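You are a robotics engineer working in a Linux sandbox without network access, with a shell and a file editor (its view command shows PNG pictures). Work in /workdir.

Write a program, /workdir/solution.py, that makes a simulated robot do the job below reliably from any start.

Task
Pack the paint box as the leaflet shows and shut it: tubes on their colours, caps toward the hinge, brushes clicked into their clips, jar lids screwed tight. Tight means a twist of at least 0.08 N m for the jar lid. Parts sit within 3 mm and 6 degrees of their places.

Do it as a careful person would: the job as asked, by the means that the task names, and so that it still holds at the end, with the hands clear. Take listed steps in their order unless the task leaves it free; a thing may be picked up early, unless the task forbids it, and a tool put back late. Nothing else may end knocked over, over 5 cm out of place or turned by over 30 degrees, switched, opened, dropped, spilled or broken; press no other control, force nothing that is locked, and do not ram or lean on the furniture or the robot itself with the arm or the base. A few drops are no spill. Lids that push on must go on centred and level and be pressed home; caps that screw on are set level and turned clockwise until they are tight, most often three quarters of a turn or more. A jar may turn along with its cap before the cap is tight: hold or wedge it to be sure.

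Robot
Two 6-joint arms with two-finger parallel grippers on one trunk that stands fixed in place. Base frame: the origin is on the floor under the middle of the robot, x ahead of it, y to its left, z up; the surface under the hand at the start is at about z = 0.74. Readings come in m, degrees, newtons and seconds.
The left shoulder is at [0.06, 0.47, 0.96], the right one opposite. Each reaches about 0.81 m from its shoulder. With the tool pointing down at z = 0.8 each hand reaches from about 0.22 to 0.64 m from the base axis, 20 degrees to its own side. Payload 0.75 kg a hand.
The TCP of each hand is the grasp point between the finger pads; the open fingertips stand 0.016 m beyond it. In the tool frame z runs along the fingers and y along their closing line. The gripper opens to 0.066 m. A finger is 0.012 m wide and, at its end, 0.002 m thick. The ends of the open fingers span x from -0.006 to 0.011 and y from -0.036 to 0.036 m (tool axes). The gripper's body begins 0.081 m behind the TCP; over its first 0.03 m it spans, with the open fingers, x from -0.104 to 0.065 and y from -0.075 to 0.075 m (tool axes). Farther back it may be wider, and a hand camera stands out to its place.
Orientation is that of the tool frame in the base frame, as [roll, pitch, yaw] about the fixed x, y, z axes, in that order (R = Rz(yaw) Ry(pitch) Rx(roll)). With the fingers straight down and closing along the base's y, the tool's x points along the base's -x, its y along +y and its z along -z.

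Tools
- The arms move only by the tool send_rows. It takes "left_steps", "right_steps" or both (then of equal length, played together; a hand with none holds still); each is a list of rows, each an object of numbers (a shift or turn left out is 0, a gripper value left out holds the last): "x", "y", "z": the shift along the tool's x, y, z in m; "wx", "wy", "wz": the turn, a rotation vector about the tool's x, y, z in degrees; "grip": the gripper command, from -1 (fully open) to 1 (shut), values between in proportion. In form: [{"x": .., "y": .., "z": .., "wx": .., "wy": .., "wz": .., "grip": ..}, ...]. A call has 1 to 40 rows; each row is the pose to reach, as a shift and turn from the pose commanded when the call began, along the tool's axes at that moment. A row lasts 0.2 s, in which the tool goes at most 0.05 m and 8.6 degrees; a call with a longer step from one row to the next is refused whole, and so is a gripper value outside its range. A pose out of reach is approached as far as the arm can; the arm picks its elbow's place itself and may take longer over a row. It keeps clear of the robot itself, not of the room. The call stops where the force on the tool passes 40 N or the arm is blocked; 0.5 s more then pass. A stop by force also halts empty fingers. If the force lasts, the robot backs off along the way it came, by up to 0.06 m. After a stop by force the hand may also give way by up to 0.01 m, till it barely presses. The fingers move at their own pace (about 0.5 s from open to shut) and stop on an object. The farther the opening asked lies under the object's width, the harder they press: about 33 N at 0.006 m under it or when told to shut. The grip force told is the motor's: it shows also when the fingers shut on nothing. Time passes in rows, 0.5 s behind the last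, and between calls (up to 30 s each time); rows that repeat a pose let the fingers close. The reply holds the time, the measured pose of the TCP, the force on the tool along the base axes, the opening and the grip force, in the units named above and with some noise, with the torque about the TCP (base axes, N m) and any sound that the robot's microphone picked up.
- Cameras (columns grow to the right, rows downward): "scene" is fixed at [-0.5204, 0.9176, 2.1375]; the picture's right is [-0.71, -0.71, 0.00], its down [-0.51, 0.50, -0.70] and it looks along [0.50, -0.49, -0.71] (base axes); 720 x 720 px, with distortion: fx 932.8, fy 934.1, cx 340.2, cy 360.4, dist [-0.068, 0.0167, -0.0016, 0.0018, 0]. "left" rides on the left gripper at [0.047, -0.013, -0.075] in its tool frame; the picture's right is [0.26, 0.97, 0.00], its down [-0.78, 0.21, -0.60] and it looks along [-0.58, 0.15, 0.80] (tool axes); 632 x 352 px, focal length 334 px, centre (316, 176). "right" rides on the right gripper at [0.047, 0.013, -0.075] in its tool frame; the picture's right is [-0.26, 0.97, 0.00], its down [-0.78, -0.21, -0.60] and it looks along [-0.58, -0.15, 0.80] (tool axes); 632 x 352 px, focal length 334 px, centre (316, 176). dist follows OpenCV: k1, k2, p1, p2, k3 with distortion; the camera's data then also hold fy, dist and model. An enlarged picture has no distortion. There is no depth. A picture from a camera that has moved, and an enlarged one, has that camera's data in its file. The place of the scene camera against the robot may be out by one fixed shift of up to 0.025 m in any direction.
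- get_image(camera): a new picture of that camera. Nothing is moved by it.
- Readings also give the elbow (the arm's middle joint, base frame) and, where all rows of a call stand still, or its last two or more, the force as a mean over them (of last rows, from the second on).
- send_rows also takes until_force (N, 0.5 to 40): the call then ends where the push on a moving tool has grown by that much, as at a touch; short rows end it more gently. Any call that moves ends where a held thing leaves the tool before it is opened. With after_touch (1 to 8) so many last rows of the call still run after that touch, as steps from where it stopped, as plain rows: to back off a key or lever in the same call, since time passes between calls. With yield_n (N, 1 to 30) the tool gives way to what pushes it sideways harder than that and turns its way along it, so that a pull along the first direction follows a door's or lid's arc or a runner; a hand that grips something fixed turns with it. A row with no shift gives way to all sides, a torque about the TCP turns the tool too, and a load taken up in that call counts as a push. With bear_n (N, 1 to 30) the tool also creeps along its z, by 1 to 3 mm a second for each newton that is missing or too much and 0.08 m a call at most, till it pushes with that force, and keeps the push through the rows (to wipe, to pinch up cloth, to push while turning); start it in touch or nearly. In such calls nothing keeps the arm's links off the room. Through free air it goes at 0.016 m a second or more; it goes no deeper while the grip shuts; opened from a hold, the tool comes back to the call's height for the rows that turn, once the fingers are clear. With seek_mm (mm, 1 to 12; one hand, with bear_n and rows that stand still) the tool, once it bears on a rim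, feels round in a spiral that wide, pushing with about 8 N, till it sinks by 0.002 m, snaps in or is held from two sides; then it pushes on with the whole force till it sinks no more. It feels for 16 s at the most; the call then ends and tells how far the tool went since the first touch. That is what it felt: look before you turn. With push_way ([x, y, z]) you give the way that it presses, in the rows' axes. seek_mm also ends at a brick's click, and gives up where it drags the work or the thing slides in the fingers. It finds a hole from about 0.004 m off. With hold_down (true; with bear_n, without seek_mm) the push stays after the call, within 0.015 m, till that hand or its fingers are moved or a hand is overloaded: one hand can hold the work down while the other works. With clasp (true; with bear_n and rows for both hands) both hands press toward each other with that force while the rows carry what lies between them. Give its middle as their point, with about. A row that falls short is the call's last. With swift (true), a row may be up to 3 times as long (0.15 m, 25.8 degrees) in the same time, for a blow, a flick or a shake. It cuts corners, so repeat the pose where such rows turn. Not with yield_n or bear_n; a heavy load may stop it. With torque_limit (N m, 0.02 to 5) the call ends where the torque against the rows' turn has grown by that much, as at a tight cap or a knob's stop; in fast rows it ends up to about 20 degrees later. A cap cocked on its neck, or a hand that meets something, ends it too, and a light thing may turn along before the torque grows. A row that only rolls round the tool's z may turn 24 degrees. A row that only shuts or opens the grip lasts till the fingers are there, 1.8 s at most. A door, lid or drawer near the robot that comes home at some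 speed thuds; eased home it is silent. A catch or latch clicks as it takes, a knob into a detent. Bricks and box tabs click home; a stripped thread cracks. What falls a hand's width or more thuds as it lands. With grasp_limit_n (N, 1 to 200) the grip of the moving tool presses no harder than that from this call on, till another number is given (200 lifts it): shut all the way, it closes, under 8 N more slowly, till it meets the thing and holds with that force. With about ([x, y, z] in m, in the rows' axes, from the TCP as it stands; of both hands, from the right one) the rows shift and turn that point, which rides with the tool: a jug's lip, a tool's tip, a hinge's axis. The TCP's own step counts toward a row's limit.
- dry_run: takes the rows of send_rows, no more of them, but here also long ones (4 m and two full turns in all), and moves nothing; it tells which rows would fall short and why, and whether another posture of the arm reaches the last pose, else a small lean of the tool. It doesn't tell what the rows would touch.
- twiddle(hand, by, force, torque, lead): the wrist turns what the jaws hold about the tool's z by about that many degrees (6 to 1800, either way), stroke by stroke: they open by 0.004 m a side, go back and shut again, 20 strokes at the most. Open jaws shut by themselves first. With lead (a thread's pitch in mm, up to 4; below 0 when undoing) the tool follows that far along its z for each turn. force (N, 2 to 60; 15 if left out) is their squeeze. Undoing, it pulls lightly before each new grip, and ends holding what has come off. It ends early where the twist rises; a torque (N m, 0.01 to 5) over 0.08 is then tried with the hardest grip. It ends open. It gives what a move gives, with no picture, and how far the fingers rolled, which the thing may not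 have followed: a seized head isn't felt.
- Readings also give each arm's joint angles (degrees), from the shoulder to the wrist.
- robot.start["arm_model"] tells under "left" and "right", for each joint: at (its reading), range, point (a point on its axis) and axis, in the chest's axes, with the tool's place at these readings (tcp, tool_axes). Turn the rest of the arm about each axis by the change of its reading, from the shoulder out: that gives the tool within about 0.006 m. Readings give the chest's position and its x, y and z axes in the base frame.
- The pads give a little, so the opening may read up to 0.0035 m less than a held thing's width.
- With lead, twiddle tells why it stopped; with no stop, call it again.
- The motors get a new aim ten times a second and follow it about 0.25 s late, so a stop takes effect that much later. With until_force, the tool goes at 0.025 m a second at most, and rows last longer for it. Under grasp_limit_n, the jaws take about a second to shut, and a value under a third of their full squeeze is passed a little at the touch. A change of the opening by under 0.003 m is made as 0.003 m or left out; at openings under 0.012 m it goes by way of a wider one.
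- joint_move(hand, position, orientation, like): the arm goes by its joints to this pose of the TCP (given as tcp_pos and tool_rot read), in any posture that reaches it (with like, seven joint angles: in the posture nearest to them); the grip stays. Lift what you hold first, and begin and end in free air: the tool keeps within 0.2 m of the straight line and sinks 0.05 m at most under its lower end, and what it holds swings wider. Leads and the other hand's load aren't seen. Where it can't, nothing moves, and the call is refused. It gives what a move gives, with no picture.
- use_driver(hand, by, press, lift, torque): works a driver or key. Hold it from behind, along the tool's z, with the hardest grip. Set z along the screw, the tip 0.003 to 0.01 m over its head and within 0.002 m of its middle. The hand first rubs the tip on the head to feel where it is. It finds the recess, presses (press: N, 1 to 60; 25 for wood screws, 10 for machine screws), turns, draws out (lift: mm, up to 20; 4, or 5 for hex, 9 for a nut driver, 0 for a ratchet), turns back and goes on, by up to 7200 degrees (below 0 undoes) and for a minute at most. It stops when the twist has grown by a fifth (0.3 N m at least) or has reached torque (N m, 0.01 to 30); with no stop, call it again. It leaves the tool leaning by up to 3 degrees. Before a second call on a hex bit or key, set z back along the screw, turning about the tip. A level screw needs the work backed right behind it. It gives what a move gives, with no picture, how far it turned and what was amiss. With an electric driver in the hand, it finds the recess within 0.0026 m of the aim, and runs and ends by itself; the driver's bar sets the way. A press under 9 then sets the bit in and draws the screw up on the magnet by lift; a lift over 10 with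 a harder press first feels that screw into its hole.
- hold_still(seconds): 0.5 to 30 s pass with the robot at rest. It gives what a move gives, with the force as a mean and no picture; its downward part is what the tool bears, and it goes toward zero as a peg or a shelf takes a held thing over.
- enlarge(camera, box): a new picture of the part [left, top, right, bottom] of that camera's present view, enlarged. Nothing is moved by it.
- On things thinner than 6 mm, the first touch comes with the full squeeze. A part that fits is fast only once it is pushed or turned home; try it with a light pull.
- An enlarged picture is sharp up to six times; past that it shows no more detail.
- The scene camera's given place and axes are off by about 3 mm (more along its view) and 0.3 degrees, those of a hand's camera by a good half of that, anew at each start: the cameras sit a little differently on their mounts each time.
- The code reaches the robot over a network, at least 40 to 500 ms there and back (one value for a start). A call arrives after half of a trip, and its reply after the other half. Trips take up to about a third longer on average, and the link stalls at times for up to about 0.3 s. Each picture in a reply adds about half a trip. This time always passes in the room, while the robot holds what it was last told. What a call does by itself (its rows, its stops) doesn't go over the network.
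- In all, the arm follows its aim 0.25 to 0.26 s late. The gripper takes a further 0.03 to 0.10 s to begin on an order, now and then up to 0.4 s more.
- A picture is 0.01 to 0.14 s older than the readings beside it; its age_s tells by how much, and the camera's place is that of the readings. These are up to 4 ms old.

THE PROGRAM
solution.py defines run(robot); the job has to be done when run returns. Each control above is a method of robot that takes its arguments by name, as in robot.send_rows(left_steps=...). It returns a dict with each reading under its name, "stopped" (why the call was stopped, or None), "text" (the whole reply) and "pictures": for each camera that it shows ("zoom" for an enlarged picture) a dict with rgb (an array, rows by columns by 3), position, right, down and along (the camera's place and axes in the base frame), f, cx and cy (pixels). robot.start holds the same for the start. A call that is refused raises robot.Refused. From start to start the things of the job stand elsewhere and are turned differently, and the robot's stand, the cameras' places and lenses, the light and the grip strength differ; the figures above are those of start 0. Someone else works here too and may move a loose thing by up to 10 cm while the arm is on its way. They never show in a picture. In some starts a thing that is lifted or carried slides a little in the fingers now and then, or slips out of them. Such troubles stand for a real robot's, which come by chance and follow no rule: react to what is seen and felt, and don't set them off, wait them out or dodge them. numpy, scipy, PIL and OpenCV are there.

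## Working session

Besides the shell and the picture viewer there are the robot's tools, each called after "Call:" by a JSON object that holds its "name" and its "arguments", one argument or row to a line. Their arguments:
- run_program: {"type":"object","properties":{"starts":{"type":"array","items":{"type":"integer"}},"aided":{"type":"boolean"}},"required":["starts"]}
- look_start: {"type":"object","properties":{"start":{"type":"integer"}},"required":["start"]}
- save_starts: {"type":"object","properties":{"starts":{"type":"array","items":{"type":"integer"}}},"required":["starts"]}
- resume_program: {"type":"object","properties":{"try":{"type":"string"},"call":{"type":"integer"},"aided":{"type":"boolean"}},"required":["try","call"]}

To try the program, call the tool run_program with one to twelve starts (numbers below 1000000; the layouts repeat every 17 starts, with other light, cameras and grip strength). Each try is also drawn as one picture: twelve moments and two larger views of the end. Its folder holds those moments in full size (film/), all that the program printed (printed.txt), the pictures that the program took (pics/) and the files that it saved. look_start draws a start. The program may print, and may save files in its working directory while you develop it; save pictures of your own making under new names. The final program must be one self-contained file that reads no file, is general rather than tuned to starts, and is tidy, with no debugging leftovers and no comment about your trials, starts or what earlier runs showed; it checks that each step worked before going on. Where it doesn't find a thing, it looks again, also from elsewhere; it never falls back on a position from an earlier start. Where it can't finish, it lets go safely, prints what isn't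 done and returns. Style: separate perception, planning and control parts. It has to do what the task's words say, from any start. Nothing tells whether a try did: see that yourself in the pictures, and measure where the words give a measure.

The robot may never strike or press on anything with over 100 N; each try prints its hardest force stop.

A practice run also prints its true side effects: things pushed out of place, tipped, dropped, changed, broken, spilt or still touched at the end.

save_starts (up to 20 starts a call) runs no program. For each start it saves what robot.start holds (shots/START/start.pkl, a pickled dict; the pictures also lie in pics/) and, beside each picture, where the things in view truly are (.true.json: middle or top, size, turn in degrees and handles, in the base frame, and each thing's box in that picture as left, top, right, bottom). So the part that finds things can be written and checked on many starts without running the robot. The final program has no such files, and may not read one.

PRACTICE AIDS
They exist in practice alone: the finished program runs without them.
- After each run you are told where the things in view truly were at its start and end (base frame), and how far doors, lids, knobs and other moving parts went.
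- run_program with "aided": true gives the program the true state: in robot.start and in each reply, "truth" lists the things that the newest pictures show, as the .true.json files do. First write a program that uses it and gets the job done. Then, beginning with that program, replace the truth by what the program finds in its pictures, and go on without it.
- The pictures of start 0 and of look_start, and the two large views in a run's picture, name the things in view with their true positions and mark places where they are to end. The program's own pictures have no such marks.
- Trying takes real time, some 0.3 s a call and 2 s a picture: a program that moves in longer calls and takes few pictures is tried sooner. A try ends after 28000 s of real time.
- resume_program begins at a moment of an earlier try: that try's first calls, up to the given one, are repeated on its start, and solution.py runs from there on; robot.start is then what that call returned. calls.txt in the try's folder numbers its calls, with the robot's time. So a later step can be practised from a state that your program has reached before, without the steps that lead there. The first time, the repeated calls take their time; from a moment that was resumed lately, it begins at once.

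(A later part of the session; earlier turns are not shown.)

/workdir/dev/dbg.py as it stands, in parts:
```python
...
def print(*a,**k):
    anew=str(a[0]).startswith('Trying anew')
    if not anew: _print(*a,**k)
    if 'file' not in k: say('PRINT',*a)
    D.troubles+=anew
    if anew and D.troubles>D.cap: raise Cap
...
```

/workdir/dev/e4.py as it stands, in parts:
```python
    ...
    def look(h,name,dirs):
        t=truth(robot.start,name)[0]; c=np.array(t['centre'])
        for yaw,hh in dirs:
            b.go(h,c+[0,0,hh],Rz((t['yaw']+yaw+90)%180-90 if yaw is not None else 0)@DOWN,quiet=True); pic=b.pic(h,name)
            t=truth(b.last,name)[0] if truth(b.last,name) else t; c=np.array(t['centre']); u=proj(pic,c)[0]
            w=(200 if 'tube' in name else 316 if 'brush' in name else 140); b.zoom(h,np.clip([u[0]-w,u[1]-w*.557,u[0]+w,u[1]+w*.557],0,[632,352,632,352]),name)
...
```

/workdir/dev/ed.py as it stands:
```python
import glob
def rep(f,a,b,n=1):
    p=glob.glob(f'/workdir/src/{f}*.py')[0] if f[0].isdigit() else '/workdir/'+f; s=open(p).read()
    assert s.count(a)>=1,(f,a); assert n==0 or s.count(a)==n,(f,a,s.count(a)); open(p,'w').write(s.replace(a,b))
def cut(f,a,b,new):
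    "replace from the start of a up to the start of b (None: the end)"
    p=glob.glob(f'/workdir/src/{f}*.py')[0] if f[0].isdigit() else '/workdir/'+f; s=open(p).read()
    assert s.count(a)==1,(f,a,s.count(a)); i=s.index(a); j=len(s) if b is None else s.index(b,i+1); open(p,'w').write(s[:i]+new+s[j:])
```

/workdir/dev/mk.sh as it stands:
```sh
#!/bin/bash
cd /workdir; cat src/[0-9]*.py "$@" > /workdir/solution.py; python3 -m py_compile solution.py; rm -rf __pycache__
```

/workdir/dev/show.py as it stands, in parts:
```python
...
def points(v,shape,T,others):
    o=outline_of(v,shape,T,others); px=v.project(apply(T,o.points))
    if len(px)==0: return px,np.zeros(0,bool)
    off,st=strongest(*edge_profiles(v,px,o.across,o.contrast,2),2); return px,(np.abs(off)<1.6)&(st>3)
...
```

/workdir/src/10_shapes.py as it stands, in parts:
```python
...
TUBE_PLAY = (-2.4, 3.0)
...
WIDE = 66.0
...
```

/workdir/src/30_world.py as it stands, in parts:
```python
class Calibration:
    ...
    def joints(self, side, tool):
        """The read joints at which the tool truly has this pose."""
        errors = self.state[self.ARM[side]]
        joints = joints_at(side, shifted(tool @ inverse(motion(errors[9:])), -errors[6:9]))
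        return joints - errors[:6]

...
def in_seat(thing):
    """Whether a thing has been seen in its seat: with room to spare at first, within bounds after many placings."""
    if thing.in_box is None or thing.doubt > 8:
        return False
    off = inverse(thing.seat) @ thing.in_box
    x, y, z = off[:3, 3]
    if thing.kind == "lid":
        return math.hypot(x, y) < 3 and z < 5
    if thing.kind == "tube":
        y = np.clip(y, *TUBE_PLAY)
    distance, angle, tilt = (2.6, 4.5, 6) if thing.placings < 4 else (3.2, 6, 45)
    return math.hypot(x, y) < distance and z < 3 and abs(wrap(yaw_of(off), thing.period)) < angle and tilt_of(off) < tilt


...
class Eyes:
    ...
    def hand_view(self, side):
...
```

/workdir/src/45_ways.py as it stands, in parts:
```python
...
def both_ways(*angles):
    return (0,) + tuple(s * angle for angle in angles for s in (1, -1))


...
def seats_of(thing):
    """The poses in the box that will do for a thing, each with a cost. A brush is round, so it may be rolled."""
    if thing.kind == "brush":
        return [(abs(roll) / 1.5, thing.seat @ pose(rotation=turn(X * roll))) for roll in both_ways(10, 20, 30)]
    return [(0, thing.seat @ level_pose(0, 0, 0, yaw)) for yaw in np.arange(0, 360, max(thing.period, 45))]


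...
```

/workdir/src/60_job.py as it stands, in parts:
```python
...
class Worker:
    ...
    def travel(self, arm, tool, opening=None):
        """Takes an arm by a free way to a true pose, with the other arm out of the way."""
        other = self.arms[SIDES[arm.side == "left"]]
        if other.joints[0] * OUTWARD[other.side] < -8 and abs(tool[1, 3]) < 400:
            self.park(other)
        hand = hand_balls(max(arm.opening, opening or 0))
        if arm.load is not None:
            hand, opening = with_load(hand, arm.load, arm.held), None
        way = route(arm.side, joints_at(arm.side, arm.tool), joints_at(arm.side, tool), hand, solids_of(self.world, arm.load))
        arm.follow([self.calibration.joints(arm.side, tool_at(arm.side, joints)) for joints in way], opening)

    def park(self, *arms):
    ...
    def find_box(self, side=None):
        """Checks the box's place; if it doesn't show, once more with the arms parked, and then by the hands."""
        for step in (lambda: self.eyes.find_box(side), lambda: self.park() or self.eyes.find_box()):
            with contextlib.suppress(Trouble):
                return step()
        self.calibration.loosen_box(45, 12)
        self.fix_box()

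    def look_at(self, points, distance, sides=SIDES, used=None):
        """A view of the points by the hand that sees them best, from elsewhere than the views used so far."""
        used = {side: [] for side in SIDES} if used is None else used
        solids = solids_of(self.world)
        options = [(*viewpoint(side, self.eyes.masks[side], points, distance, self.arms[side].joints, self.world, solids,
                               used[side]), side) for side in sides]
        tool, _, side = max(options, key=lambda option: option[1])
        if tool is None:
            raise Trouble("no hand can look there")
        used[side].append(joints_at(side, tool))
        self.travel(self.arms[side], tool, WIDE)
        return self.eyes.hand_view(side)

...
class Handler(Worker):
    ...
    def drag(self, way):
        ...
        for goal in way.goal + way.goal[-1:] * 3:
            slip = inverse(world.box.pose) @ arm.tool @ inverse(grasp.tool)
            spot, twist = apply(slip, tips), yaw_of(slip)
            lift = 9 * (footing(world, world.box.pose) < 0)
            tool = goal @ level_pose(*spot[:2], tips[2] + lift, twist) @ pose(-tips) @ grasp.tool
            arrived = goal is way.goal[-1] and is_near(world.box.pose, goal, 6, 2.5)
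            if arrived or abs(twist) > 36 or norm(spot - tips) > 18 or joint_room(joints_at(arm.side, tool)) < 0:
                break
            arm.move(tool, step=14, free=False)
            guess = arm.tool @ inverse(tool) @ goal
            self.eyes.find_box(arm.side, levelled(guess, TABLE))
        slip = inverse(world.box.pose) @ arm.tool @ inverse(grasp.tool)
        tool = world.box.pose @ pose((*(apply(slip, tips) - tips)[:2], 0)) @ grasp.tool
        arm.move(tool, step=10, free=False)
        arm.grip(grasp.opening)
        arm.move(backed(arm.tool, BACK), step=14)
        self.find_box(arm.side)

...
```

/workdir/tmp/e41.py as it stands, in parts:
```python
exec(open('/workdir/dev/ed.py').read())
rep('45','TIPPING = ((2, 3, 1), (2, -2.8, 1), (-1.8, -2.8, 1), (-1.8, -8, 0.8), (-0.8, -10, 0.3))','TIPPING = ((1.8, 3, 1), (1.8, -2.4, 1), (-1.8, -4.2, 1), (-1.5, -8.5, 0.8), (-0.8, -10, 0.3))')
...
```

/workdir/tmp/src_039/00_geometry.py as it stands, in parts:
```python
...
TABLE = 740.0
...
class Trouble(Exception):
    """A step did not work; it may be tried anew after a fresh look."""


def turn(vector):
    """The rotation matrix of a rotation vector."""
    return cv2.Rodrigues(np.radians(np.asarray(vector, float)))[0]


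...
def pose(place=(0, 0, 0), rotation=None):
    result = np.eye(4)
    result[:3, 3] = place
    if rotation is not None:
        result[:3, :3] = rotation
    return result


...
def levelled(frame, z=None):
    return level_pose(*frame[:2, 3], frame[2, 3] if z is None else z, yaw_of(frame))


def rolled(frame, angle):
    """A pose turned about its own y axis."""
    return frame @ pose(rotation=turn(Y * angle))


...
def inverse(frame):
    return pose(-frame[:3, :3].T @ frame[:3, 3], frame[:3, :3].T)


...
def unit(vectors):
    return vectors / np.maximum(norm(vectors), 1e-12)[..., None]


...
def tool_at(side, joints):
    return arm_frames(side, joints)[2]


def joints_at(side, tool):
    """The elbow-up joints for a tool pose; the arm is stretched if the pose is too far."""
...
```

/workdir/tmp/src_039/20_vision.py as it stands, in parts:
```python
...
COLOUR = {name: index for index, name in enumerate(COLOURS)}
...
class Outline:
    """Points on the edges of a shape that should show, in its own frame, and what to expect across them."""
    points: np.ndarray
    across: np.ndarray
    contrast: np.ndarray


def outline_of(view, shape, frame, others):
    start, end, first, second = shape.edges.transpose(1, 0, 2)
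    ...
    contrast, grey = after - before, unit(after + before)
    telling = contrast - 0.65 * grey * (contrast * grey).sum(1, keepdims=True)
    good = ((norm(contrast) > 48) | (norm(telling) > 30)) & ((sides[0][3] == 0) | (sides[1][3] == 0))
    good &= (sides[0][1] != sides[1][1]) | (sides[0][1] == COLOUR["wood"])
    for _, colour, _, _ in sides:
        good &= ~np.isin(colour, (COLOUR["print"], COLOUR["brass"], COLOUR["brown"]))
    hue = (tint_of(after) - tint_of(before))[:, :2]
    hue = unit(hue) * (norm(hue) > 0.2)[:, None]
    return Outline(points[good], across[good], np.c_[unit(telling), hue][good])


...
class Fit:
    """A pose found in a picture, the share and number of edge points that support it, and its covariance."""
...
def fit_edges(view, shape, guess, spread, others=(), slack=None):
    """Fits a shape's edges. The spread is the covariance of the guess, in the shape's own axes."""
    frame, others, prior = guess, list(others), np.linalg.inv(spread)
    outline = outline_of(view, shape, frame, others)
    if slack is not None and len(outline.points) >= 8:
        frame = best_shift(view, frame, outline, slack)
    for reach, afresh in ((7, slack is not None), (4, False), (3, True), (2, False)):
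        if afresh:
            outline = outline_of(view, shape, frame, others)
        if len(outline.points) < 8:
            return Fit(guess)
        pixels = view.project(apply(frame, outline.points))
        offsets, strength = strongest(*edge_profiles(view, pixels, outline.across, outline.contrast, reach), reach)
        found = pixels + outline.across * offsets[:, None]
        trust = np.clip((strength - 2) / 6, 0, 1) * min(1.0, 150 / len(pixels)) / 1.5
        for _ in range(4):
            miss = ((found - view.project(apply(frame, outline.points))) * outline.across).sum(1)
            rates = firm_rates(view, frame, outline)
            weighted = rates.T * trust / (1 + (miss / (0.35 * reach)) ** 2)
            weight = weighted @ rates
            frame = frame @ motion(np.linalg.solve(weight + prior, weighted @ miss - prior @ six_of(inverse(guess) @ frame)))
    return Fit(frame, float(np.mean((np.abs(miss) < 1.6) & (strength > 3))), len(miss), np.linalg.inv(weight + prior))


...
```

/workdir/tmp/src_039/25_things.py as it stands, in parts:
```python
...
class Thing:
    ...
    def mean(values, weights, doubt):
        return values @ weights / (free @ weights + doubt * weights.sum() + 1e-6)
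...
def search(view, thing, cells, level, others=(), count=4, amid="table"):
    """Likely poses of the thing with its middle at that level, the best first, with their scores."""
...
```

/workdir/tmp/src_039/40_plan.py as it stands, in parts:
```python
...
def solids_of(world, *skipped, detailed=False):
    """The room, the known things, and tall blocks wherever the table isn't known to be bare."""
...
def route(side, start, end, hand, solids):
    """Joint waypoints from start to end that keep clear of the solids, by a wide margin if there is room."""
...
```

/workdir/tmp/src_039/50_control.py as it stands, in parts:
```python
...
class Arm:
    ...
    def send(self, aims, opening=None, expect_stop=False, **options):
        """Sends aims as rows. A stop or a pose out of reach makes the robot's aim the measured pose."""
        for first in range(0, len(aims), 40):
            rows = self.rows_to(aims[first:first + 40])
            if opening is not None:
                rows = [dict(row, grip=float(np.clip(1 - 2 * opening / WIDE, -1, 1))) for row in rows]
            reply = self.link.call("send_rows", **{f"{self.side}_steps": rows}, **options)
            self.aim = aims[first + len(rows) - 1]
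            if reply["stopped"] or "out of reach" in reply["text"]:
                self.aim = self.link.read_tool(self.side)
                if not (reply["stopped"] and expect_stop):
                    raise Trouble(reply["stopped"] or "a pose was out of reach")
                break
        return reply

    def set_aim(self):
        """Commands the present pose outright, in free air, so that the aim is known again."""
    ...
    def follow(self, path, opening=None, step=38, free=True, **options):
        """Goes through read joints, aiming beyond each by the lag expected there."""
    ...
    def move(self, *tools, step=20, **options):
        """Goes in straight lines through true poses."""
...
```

View /workdir/tmp/a.png

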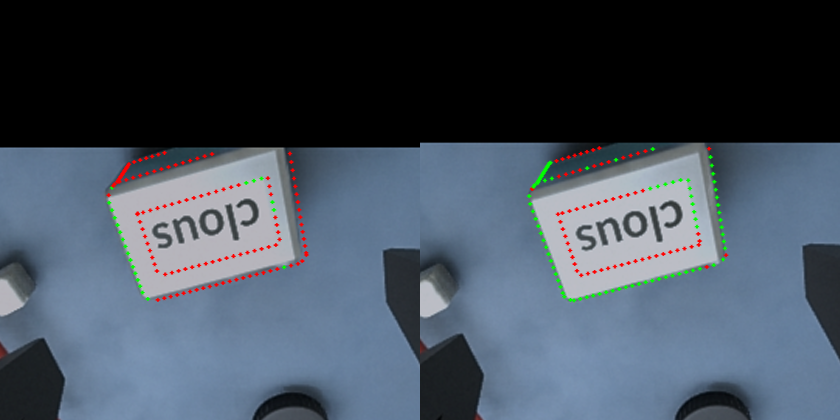

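```bash
cd /workdir && for r in runs/039_* runs/038_* runs/037_*; do echo $r; grep -A7 inspected $r/log.txt | grep tube | tail -7 | awk '{$1=$1};1' | cut -c1-110; done 2>/dev/null | head -120
```

```text
runs/039_start10
white tube True [ 0.7 -0.1 -0. -0.9] true [ 0.6 1.4 -0.5 -1. ] tilt 0
yellow tube True [ 0. -0.2 -0. -0.6] true [-0.4 1.3 -0.5 -1. ] tilt 0
orange tube True [ 0.1 1. 0. -0.2] true [ 0.6 2.1 -0.5 -1. ] tilt 0
red tube True [ 0.7 0.7 -0. -0.5] true [ 0.7 2. -0.5 -1. ] tilt 0
purple tube True [ 0.3 -1. -0. -0.3] true [-0.4 -0.2 -0.5 -1. ] tilt 0
blue tube True [ 0.7 -0.6 -0. -0.5] true [ 0.6 -0.3 -0.5 -1. ] tilt 0
green tube True [0.5 0.3 0. 0.7] true [ 0.7 0.5 -0.5 0. ] tilt 0
runs/039_start13
white tube True [ 0.3 0.4 0. -0.2] true [ 0.7 0.9 -0.5 0. ] tilt 0
yellow tube True [-1.2 -0.3 -0. -0.1] true [-1.3 -0.5 -0.5 0. ] tilt 0
orange tube True [-0.4 -0.4 0. -0.1] true [-0.3 0.1 -0.5 0. ] tilt 0
red tube True [ 1.2 -0.7 -0. -0.8] true [ 0.7 -0.3 -0.5 0. ] tilt 0
purple tube True [ 1.3 0.2 -0. 0.1] true [ 0.7 0.2 -0.5 0. ] tilt 0
blue tube True [ 0.2 0.2 -0. -0.1] true [-0.3 0.8 -0.5 0. ] tilt 0
green tube True [ 0.2 1. -0. 0.3] true [-0.3 1.4 -0.5 0. ] tilt 0
runs/039_start2
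runs/039_start4
white tube True [ 0. 2.1 0. -1.9] true [ 0.6 2.9 -0.5 -2. ] tilt 0
yellow tube True [ 0.5 0.6 -0. -0.2] true [-0.3 0.5 -0.5 -1. ] tilt 0
orange tube True [ 0.3 -1.2 -0. 0.9] true [-0.3 -0.9 -0.5 0. ] tilt 0
red tube True [ 1.4 0.1 -0. -0.7] true [ 0.7 0.7 -0.5 -1. ] tilt 0
purple tube True [-0.2 0. -0. -0.6] true [-1.3 0.2 -0.5 -1. ] tilt 0
blue tube True [-0.7 -0.4 -0. -0.1] true [-1.3 -0.2 -0.5 0. ] tilt 0
green tube True [-0.6 -2.5 -0. -0.6] true [-1.2 -2.7 -0.5 0. ] tilt 0
runs/039_start6
white tube True [ 1. -0.5 -0. -0.4] true [ 2.3 -0.8 -0.5 0. ] tilt 0
yellow tube True [ 0.9 -0.7 -0. -1.4] true [ 1.3 -1.3 -0.5 0. ] tilt 0
orange tube True [-1.9 -0.8 -0. 0.7] true [ 0.3 -0.9 -0.5 0. ] tilt 0
red tube True [ 0.4 -1.6 -0. 0.3] true [ 1.3 -1.5 -0.5 1. ] tilt 0
purple tube True [ 0.1 -0.7 -0. 0.2] true [ 0.3 -0. -0.5 1. ] tilt 0
blue tube True [ 0.3 0.4 -0. 0.1] true [ 1.3 1.4 -0.5 1. ] tilt 0
green tube True [-1. 0.3 -0. -0.8] true [-0.7 1.8 -0.5 1. ] tilt 0
runs/039_start7
white tube True [ 0.3 -1. 0. -0.6] true [ 1.7 -0.1 -0.5 0. ] tilt 0
yellow tube True [-1. 1.6 -0. -0.3] true [-0.4 2.5 -0.5 0. ] tilt 0
orange tube True [ 0.8 0. -0. 1.2] true [ 0.7 1.1 -0.5 0. ] tilt 0
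red tube True [ 0. -2.1 -0. -0.2] true [ 0.7 -1.3 -0.5 0. ] tilt 0
purple tube True [-0.3 1. -0. -0.5] true [ 0.7 2.2 -0.5 0. ] tilt 0
blue tube True [ 0.5 -1.4 -0. -0.1] true [ 1.7 -0.2 -0.5 0. ] tilt 0
green tube True [-0.8 -0.7 -0. -0.8] true [-0.3 0.4 -0.5 0. ] tilt 0
runs/039_start8
white tube True [ 0.4 -1.7 0. -0.1] true [ 1. -1.9 -0.5 0. ] tilt 0
yellow tube True [-0.8 0.9 -0. -0.8] true [ 0. 1.1 -0.5 0. ] tilt 0
orange tube True [-1.1 -1. 0. 0.5] true [ 0. -0.9 -0.5 0. ] tilt 0
red tube True [-0.8 -0.6 -0. 0.2] true [ 0. 0.1 -0.5 0. ] tilt 0
purple tube True [-0. -1. -0. -0.5] true [-0. -0.9 -0.5 0. ] tilt 0
blue tube True [-0.9 -0.9 -0. -0.3] true [-1. -0.9 -0.5 0. ] tilt 0
green tube True [ 0.1 -0.6 -0. -0.2] true [ 1. 0.1 -0.5 0. ] tilt 0
runs/039_start9
runs/038_start1
white tube True [ 2. 1.5 0. -2.5] true [ 2.3 0.8 -0.5 -2. ] tilt 0
yellow tube True [ 0.6 1.7 -0. 1.1] true [ 0.3 1.9 0.5 -1. ] tilt 11
orange tube True [ 0.1 0.7 -0. 0.5] true [ 0.3 2. 0.5 -1. ] tilt 10
red tube True [-0.5 0.6 0. 2. ] true [-0.6 0.1 -0.5 3. ] tilt 0
purple tube True [ 0. -1.9 -0. -0.2] true [ 0.5 -1.7 -0.5 1. ] tilt 0
blue tube True [-0.2 -0.1 -0. -0.2] true [ 0.4 0.5 -0.5 0. ] tilt 0
green tube True [-0.1 -0.2 0. -0.2] true [ 0.4 0.6 -0.5 0. ] tilt 0
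runs/037_start1
white tube False [ 1.3 -0.2 -0. -0. ] true [ 4.4 -2.1 0.5 -2. ] tilt 27
yellow tube False [ 0.4 0.4 -0.1 0. ] true [-3.6 -0.3 -0.5 3. ] tilt 30
orange tube False [-0.5 0.4 -0. 0.3] true [-4.6 -0.1 -0.5 2. ] tilt 30
red tube True [-1.1 0.6 -0. 1.8] true [-0.6 0.1 -0.5 3. ] tilt 0
purple tube True [-0.6 -2. -0. -0.2] true [ 0.5 -1.7 -0.5 1. ] tilt 0
blue tube True [-0.9 -0.2 -0. -0.6] true [ 0.4 0.5 -0.5 0. ] tilt 0
green tube True [-1.3 -0.4 -0. -1.1] true [ 0.4 0.6 -0.5 0. ] tilt 0
runs/037_start3
white tube True [ 0.6 -0.9 0. 0.2] true [ 1.5 -0.6 -0.5 0. ] tilt 0
yellow tube True [-1.1 -0.6 -0. -0.2] true [ 0.7 -1.4 -0.5 0. ] tilt 0
orange tube True [-1.4 0.4 -0. 0. ] true [-0.3 -0.1 -0.5 0. ] tilt 0
red tube True [ 0.7 0.5 -0. -0.4] true [ 0.7 0.2 -0.5 0. ] tilt 0
purple tube True [ 0.3 -0.2 -0. -0.1] true [-0.1 -0.5 -0.5 1. ] tilt 0
blue tube True [-0.6 0.3 -0. -0.1] true [-0.2 0.8 -0.5 0. ] tilt 0
green tube True [-0.9 0.4 -0. 0.5] true [-0.1 1.1 -0.5 1. ] tilt 0
runs/037_start6
runs/037_start8
```

```bash
cd /workdir && cat > dev/t33.py <<'EOF'
import re,glob,sys,numpy as np
np.set_printoptions(precision=1,suppress=True)
kind=sys.argv[1]
for r in sorted(glob.glob('runs/03[7-9]_*')+glob.glob('runs/04[0-9]_*')):
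    try: L=open(r+'/log.txt').read().split('\n')
    except: continue
    cur=None
    for l in L:
        m=re.search(r'  take (.*?) (left|right) .*tilt (\d+) \[(.*)\]',l)
        if m: cur=m.groups() if kind in m.group(1) else None; hs=[]; continue
        if cur and ' held ' in l:
            m=re.search(r'est \[(.*?)\] true \[(.*?)\]',l)
            if m: hs.append(np.array(m.group(1).split(),float)-np.array(m.group(2).split(),float))
        if cur and ('  packed' in l):
            print(r[5:],cur[0],cur[1],cur[2],'spin',cur[3].split()[-1],'est-true',hs[-1] if hs else None,l.split('packed')[1][len(cur[0])+1:100]); cur=None
EOF
python3 dev/t33.py brush
```

```text
037_start1 red brush right 17 spin 7. est-true [ 1.8 -0.3 -0.7  0.1]  False (array([-2.9, -0.1, -0. ,  0.1]), 0) true [-2.3  0.2  0.5  0. ] tilt 0
037_start1 red brush left 0 spin 43. est-true [ 0.6 -0.6 -0.8  0.2]  True (array([-0.7, -0.2, -0. ,  0. ]), 0) true [0.3 0.7 0.5 0. ] tilt 0
037_start1 blue brush right 26 spin 14. est-true [-0.7 -0.8 -1.5  0.7]  True (array([-0.7, -0.1, -0. ,  0.7]), 0) true [0.9 0.8 0.5 0. ] tilt 8
037_start1 black brush right 28 spin 3. est-true [ 0.4  0.3 -3.3  0.7]  True (array([-0.4, -0.4, -0. ,  0.1]), 0) true [ 1.4  0.8 -0.5 -1. ] tilt 0
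037_start3 red brush right 17 spin 3. est-true [ 0.4  0.  -0.2  1.1]  True (array([-0.3, -0.1, -0. , -0.1]), 0) true [ 0.  -0.2  0.5  0. ] tilt 8
037_start3 blue brush right 20 spin 3. est-true [-0.1 -0.7 -0.8  0.5]  True (array([-0.8, -0.5, -0. ,  0. ]), 0) true [ 0.6 -0.1  0.5  0. ] tilt 0
037_start3 black brush right 28 spin 1. est-true [ 1.3  0.4 -3.6  1.1]  False (array([-3. , -0.4, -0. ,  0.2]), 0) true [-2.8  0.8 -0.5  0. ] tilt 0
037_start3 black brush left 8 spin 41. est-true [ 0.  -1.1 -1.2  0.1]  True (array([-1. , -0.9, -0. ,  0.1]), 0) true [ 0.2 -0.1 -0.5  0. ] tilt 3
039_start10 red brush right 26 spin 8. est-true [-0.3  0.1 -0.5  1.1]  True (array([-0.6, -0.5, -0. , -0.2]), 0) true [0.3 0.2 0.5 0. ] tilt 1
039_start10 blue brush right 26 spin 15. est-true [ 0.4  0.4 -0.1  0.4]  True (array([-0.4, -0.2, -0. ,  0.6]), 0) true [ 0.2  0.2  0.5 -1. ] tilt 3
039_start10 black brush right 28 spin 6. est-true [ 0.5 -0.2 -0.2  1. ]  True (array([ 0.6, -0.1,  0. , -0.2]), 0) true [ 1.2  0.2 -0.5  0. ] tilt 1
039_start13 red brush right 8 spin 17. est-true [ 1.6 -0.6  0.4  0. ]  True (array([-0. ,  0.6, -0. , -0.2]), 0) true [-0.7  0.7  0.5  0. ] tilt 3
039_start13 blue brush right 15 spin 30. est-true [ 0.3 -0.4 -0.5 -0.1]  True (array([-0.6,  0.3, -0. , -0.1]), 0) true [-0.1  0.7  0.5  0. ] tilt 7
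039_start13 black brush right 17 spin 16. est-true [ 3.1 -0.2 -1.2  0. ]  False (array([-3. , -0.4, -0. ,  0.6]), 0) true [-2.6  0.7 -0.5  0. ] tilt 0
039_start13 black brush left 8 spin 36. est-true [ 1.1  0.6 -3.1 -1.3]  True (array([-1.1,  0.1,  0. , -0.2]), 0) true [-0.6 -0.3 -0.5  0. ] tilt 1
039_start2 red brush right 25 spin 6. est-true [-0.5 -0.5  1.2 -0.1]  True (array([ 0.1, -0.1, -0. ,  0. ]), 0) true [-0.1  0.7  0.5  0. ] tilt 0
039_start2 blue brush right 25 spin 14. est-true [ 0.3 -0.5  1.2  0.5]  True (array([ 0.1,  0.1,  0. , -0. ]), 0) true [0.3 0.7 0.5 0. ] tilt 1
039_start2 black brush right 20 spin 15. est-true [ 4.8  3.  -5.3 -0.5]  False (array([-4.7, -0.7,  0. ,  0.4]), 0) true [-4.3 -0.   0.5  0. ] tilt 12
039_start2 black brush left 8 spin 39. est-true [ 0.4  0.5 -1.5 -0.1]  True (array([-0.3, -0.2, -0. ,  0.1]), 0) true [-0.3 -0.2 -0.5  0. ] tilt 1
039_start4 red brush right 15 spin 19. est-true [ 1.4 -0.9 -0.9  0.2]  True (array([-0.4, -0.1, -0. , -0. ]), 0) true [0.3 0.7 0.5 0. ] tilt 0
039_start4 blue brush right 15 spin 27. est-true [-1.1 -0.9 -0.2  0.1]  True (array([-0.4, -0.1, -0. ,  0.1]), 0) true [-0.1  0.7  0.5  0. ] tilt 0
039_start4 black brush right 17 spin 12. est-true [ 1.5 -0.7 -1.6  0.1]  False (array([-3.8,  0.2, -0. ,  0.8]), 0) true [-2.6  0.7 -0.5  0. ] tilt 0
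039_start4 black brush left 8 spin 38. est-true [ 0.2 -1.  -1.1  0.2]  True (array([ 0.5,  0.2, -0. ,  0.1]), 0) true [0.4 0.7 0.5 0. ] tilt 7
039_start6 red brush right 25 spin -159. est-true [ 1.8  0.6 -0.6 -0.3]  False (array([-4. , -0.3, -0. , -0.1]), 0) true [-2.4 -0.3  0.5  0. ] tilt 0
039_start6 red brush left 0 spin 37. est-true [-0.2  0.4 -0.3 -1. ]  True (array([-1. ,  0.2, -0. , -0.1]), 0) true [-0.4 -0.3  0.5  0. ] tilt 0
039_start6 blue brush right 17 spin -158. est-true [ 1.9  0.2 -1.  -0.3]  True (array([-0.8,  0.2, -0. , -0.1]), 0) true [ 0.1 -0.3  0.5  0. ] tilt 0
039_start6 black brush right 26 spin -162. est-true [ 1.  -0.1  0.  -0.2]  True (array([-0.5,  0.5,  0. , -0.1]), 0) true [-0.4 -0.3 -0.5  1. ] tilt 1
039_start7 red brush right 26 spin 12. est-true [-0.4  0.2 -0.4 -0.4]  True (array([ 0.1, -0.3,  0. , -0.1]), 0) true [ 0.4 -0.3  0.5  0. ] tilt 1
039_start7 blue brush right 26 spin 19. est-true [ 3.  -0.1 -1.   0.3]  False (array([-4.5, -0.3,  0. ,  1. ]), 0) true [-4.1 -0.3 -0.5  0. ] tilt 0
039_start7 blue brush left 0 spin 44. est-true [ 0.   0.2 -0.8  0.1]  True (array([-0.4, -0.1, -0. , -0.1]), 0) true [-0.1 -0.3  0.5  0. ] tilt 0
039_start7 black brush right 28 spin 8. est-true [ 0.8  0.4 -0.3 -0. ]  True (array([-0.3,  0.4,  0. , -0.1]), 0) true [ 0.4 -0.3 -0.5  0. ] tilt 1
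039_start8 red brush right 28 spin 5. est-true [ 0.1  0.2 -0.1  0.3]  True (array([-1.2, -0.1, -0. , -0.1]), 0) true [0.  0.2 0.5 0. ] tilt 0
039_start8 blue brush right 20 spin 10. est-true [-1.5  0.1  0.2 -1. ]  True (array([-1.1,  0.3, -0. ,  0.1]), 0) true [0.  0.2 0.5 0. ] tilt 31
039_start8 black brush right 32 spin 4. est-true [ 0.6  0.8 -2.5  0.3]  True (array([-2.1,  0.2, -0. , -0.1]), 0) true [-1.   0.2  0.5  0. ] tilt 7
```

```bash
cd /workdir && grep -n "robot's body" runs/0[34]*/log.txt | cut -c1-330 | tail -20; grep -n -B6 -A3 "robot's body" runs/039_start13/log.txt | cut -c1-260 | head -30
```

```text
runs/031_start12/log.txt:170:[234]    ! send_rows ["left hand out of reach, approached as far as the arm can: row 5 (row 5: the arm would meet the robot's body; short by 0.011 m and 4.0 degrees)"]
runs/031_start12/log.txt:175:[238]    ! dry_run ["left hand would fall short: row 6 (row 6: the arm would meet the robot's body; short by 0.048 m and 269.0 degrees; another posture of the arm reaches the last pose)"]
runs/033_start5/log.txt:121:[178]    ! send_rows ["left hand out of reach, approached as far as the arm can: row 2 (row 2: the arm would meet the robot's body; short by 0.006 m and 0.0 degrees)"]
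runs/039_start13/log.txt:21:[48]    ! send_rows ["right hand out of reach, approached as far as the arm can: row 35 (row 35: the arm would meet the robot's body; short by 0.005 m and 0.0 degrees)"]
15-[34]      boxfit right 0.99 869 [ 1.9  0.2 -0.2  0.1 -0.1 -0. ] err [ 1.9 -6.9 -0.2  0. ]
16-[36]      boxfit right 0.98 610 [-0.5 -0.6  0.2  0.   0.1 -0.1] err [ 0.3 -4.8  0.2 -0.4]
17-[38]      boxfit right 0.00 0 [0. 0. 0. 0. 0. 0.] err [ 0.9 -5.2  0.  -0.4]
18-[40]      boxfit left 0.99 316 [-0.4 -0.6 -0.9 -0.   0.1 -0.1] err [ 0.4 -4.8 -0.9 -0.5]
19-[43]      boxfit left 0.99 719 [ 0.6 -0.2  0.2 -0.1 -0.1 -0. ] err [ 0.5 -5.6  0.2 -0.4]
20-[47]      boxfit right 1.00 777 [ 0.1 -0.1  0.1 -0.1  0.1  0. ] err [ 0.6 -5.   0.1 -0.4]
21:[48]    ! send_rows ["right hand out of reach, approached as far as the arm can: row 35 (row 35: the arm would meet the robot's body; short by 0.005 m and 0.0 degrees)"]
22-[48] PRINT Trying anew: a pose was out of reach.
23-[48]   recover e, joints)) for joints in way], opening)     ~~~~~~~~~~^^^^^^^^^^^^^^^^^^^^^^^^^^^^^^^^^^^^^^^^^^^^^^^^^^^^^^^^^^^^^^^^^^^^^^^^^^^^^^^^^^^^^^^^^^^   File "solution.py", line 2018, in follow     reply = self.send(aims + aims[-1:], opening, **o
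24-[51]      boxfit None 0.95 584 [0.  0.9 1.3 0.1 0.2 0.8] err [ 1.7 -5.   1.3  0.4]
```

```bash
cd /workdir && rm -rf tmp/src_040 && cp -r src tmp/src_040 && cat > /tmp/e.py <<'EOF'
exec(open('dev/ed.py').read())
rep('00','''    """A step did not work; it may be tried anew after a fresh look."""
''','''    """A step did not work; it may be tried anew after a fresh look."""


class OutOfReach(Trouble):
    """The robot could not go all the way that it was told."""
''')
rep('50','''                if not (reply["stopped"] and expect_stop):
                    raise Trouble(reply["stopped"] or "a pose was out of reach")
''','''                if not reply["stopped"]:
                    raise OutOfReach("a pose was out of reach")
                if not expect_stop:
                    raise Trouble(reply["stopped"])
''')
rep('60','''        """Takes an arm by a free way to a true pose, with the other arm out of the way."""''',
'''        """Takes an arm by a free way to a true pose, with the other arm out of the way.
        A way that the robot's own body cuts short is taken up once more from where it has ended."""''')
rep('60','''        way = route(arm.side, joints_at(arm.side, arm.tool), joints_at(arm.side, tool), hand, solids_of(self.world, arm.load))
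        arm.follow([self.calibration.joints(arm.side, tool_at(arm.side, joints)) for joints in way], opening)
''','''        side, solids = arm.side, solids_of(self.world, arm.load)
        for _ in range(2):
            way = route(side, joints_at(side, arm.tool), joints_at(side, tool), hand, solids)
            with contextlib.suppress(OutOfReach):
                arm.follow([self.calibration.joints(side, tool_at(side, joints)) for joints in way], opening)
                return
            arm.set_aim()
        raise OutOfReach("the robot's body is in the way")
''')
rep('60','''        self.travel(self.arms[side], tool, WIDE)
        return self.eyes.hand_view(side)''','''        with contextlib.suppress(OutOfReach):
            self.travel(self.arms[side], tool, WIDE)
        return self.eyes.hand_view(side)''')
rep('60','''            arm.move(tool, step=14, free=False)
            guess = arm.tool @ inverse(tool) @ goal
            self.eyes.find_box(arm.side, levelled(guess, TABLE))
''','''            stopped = arm.move(tool, step=14, free=False, expect_stop=True)["stopped"]
            guess = arm.tool @ inverse(tool) @ goal
            self.eyes.find_box(arm.side, levelled(guess, TABLE))
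            if stopped:
                break
''')
rep('20','''    """Points on the edges of a shape that should show, in its own frame, and what to expect across them."""
    points: np.ndarray
    across: np.ndarray
    contrast: np.ndarray
''','''    """Points on the edges of a shape that should show, in its own frame, and what to expect across them.
    The edges of a paper label aren't sure to show, as the metal round it may shine as brightly."""
    points: np.ndarray
    across: np.ndarray
    contrast: np.ndarray
    sure: np.ndarray
''')
rep('20','''    return Outline(points[good], across[good], np.c_[unit(telling), hue][good])''',
'''    sure = (sides[0][1] != COLOUR["paper"]) & (sides[1][1] != COLOUR["paper"])
    return Outline(points[good], across[good], np.c_[unit(telling), hue][good], sure[good])''')
rep('20','''    return Fit(frame, float(np.mean((np.abs(miss) < 1.6) & (strength > 3))), len(miss), np.linalg.inv(weight + prior))''',
'''    agree = (np.abs(miss) < 1.6) & (strength > 3)
    return Fit(frame, agree.sum() / max((agree | outline.sure).sum(), 1), len(miss), np.linalg.inv(weight + prior))''')
rep('45','''    """The poses in the box that will do for a thing, each with a cost. A brush is round, so it may be rolled."""
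    if thing.kind == "brush":
        return [(abs(roll) / 1.5, thing.seat @ pose(rotation=turn(X * roll))) for roll in both_ways(10, 20, 30)]''',
'''    """The poses in the box that will do for a thing, each with a cost. A brush is round, so it may be rolled;
    in the hand it looks a little nearer to its bristles' end than it is, which is allowed for."""
    if thing.kind == "brush":
        return [(abs(roll) / 1.5, thing.seat @ pose(0.8 * X, turn(X * roll))) for roll in both_ways(10, 20, 30)]''')
rep('30','''    """Whether a thing has been seen in its seat: with room to spare at first, within bounds after many placings."""''',
'''    """Whether a thing has been seen in its seat: with room to spare at first, within bounds after many placings."""''')
rep('30','''    if thing.kind == "tube":
        y = np.clip(y, *TUBE_PLAY)
    distance, angle, tilt = (2.6, 4.5, 6) if thing.placings < 4 else (3.2, 6, 45)
''','''    distance, angle, tilt = (2.6, 4.5, 6) if thing.placings < 6 else (3.2, 6, 45)
    if thing.kind == "tube":
        y = np.clip(y + 0.25, *TUBE_PLAY)
        distance -= 0.5 * (thing.placings < 3 and not thing.packed)
''')
EOF
python3 /tmp/e.py && grep -n "Outline(\|outline_of" dev/*.py | head; cat dev/r0.py; dev/mk.sh dev/dbg.py dev/r0.py && python3 dev/show.py 040_start14:160:10:70
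```

```text
dev/base.py:32:        for u in v.project(apply(T,outline_of(v,shape,T,others).points)): cv2.circle(im,tuple(np.round(((u+.5)*k-.5)*16).astype(int)),10,(0,255,0),-1,16,4)
dev/p1.py:40:    return Outline(points[good], across[good], unit(telling[good]))
dev/show.py:4:    o=outline_of(v,shape,T,others); px=v.project(apply(T,o.points))
dev/t13.py:9:        T=v.box@b.seat; o=outline_of(v,b.shape,T,w.bodies(b))
_run=run
def run(robot):
    if D.resume: Packer.begin=lambda s,c:True
    try: _run(robot)
    except Cap: print('CAPPED')
    finally: dsave()
040_start14:160:10:70 tin True sup 0.51 [ 430.58 -317.97  758.96] [ 0.58 -0.97 -0.04  0.47]
```

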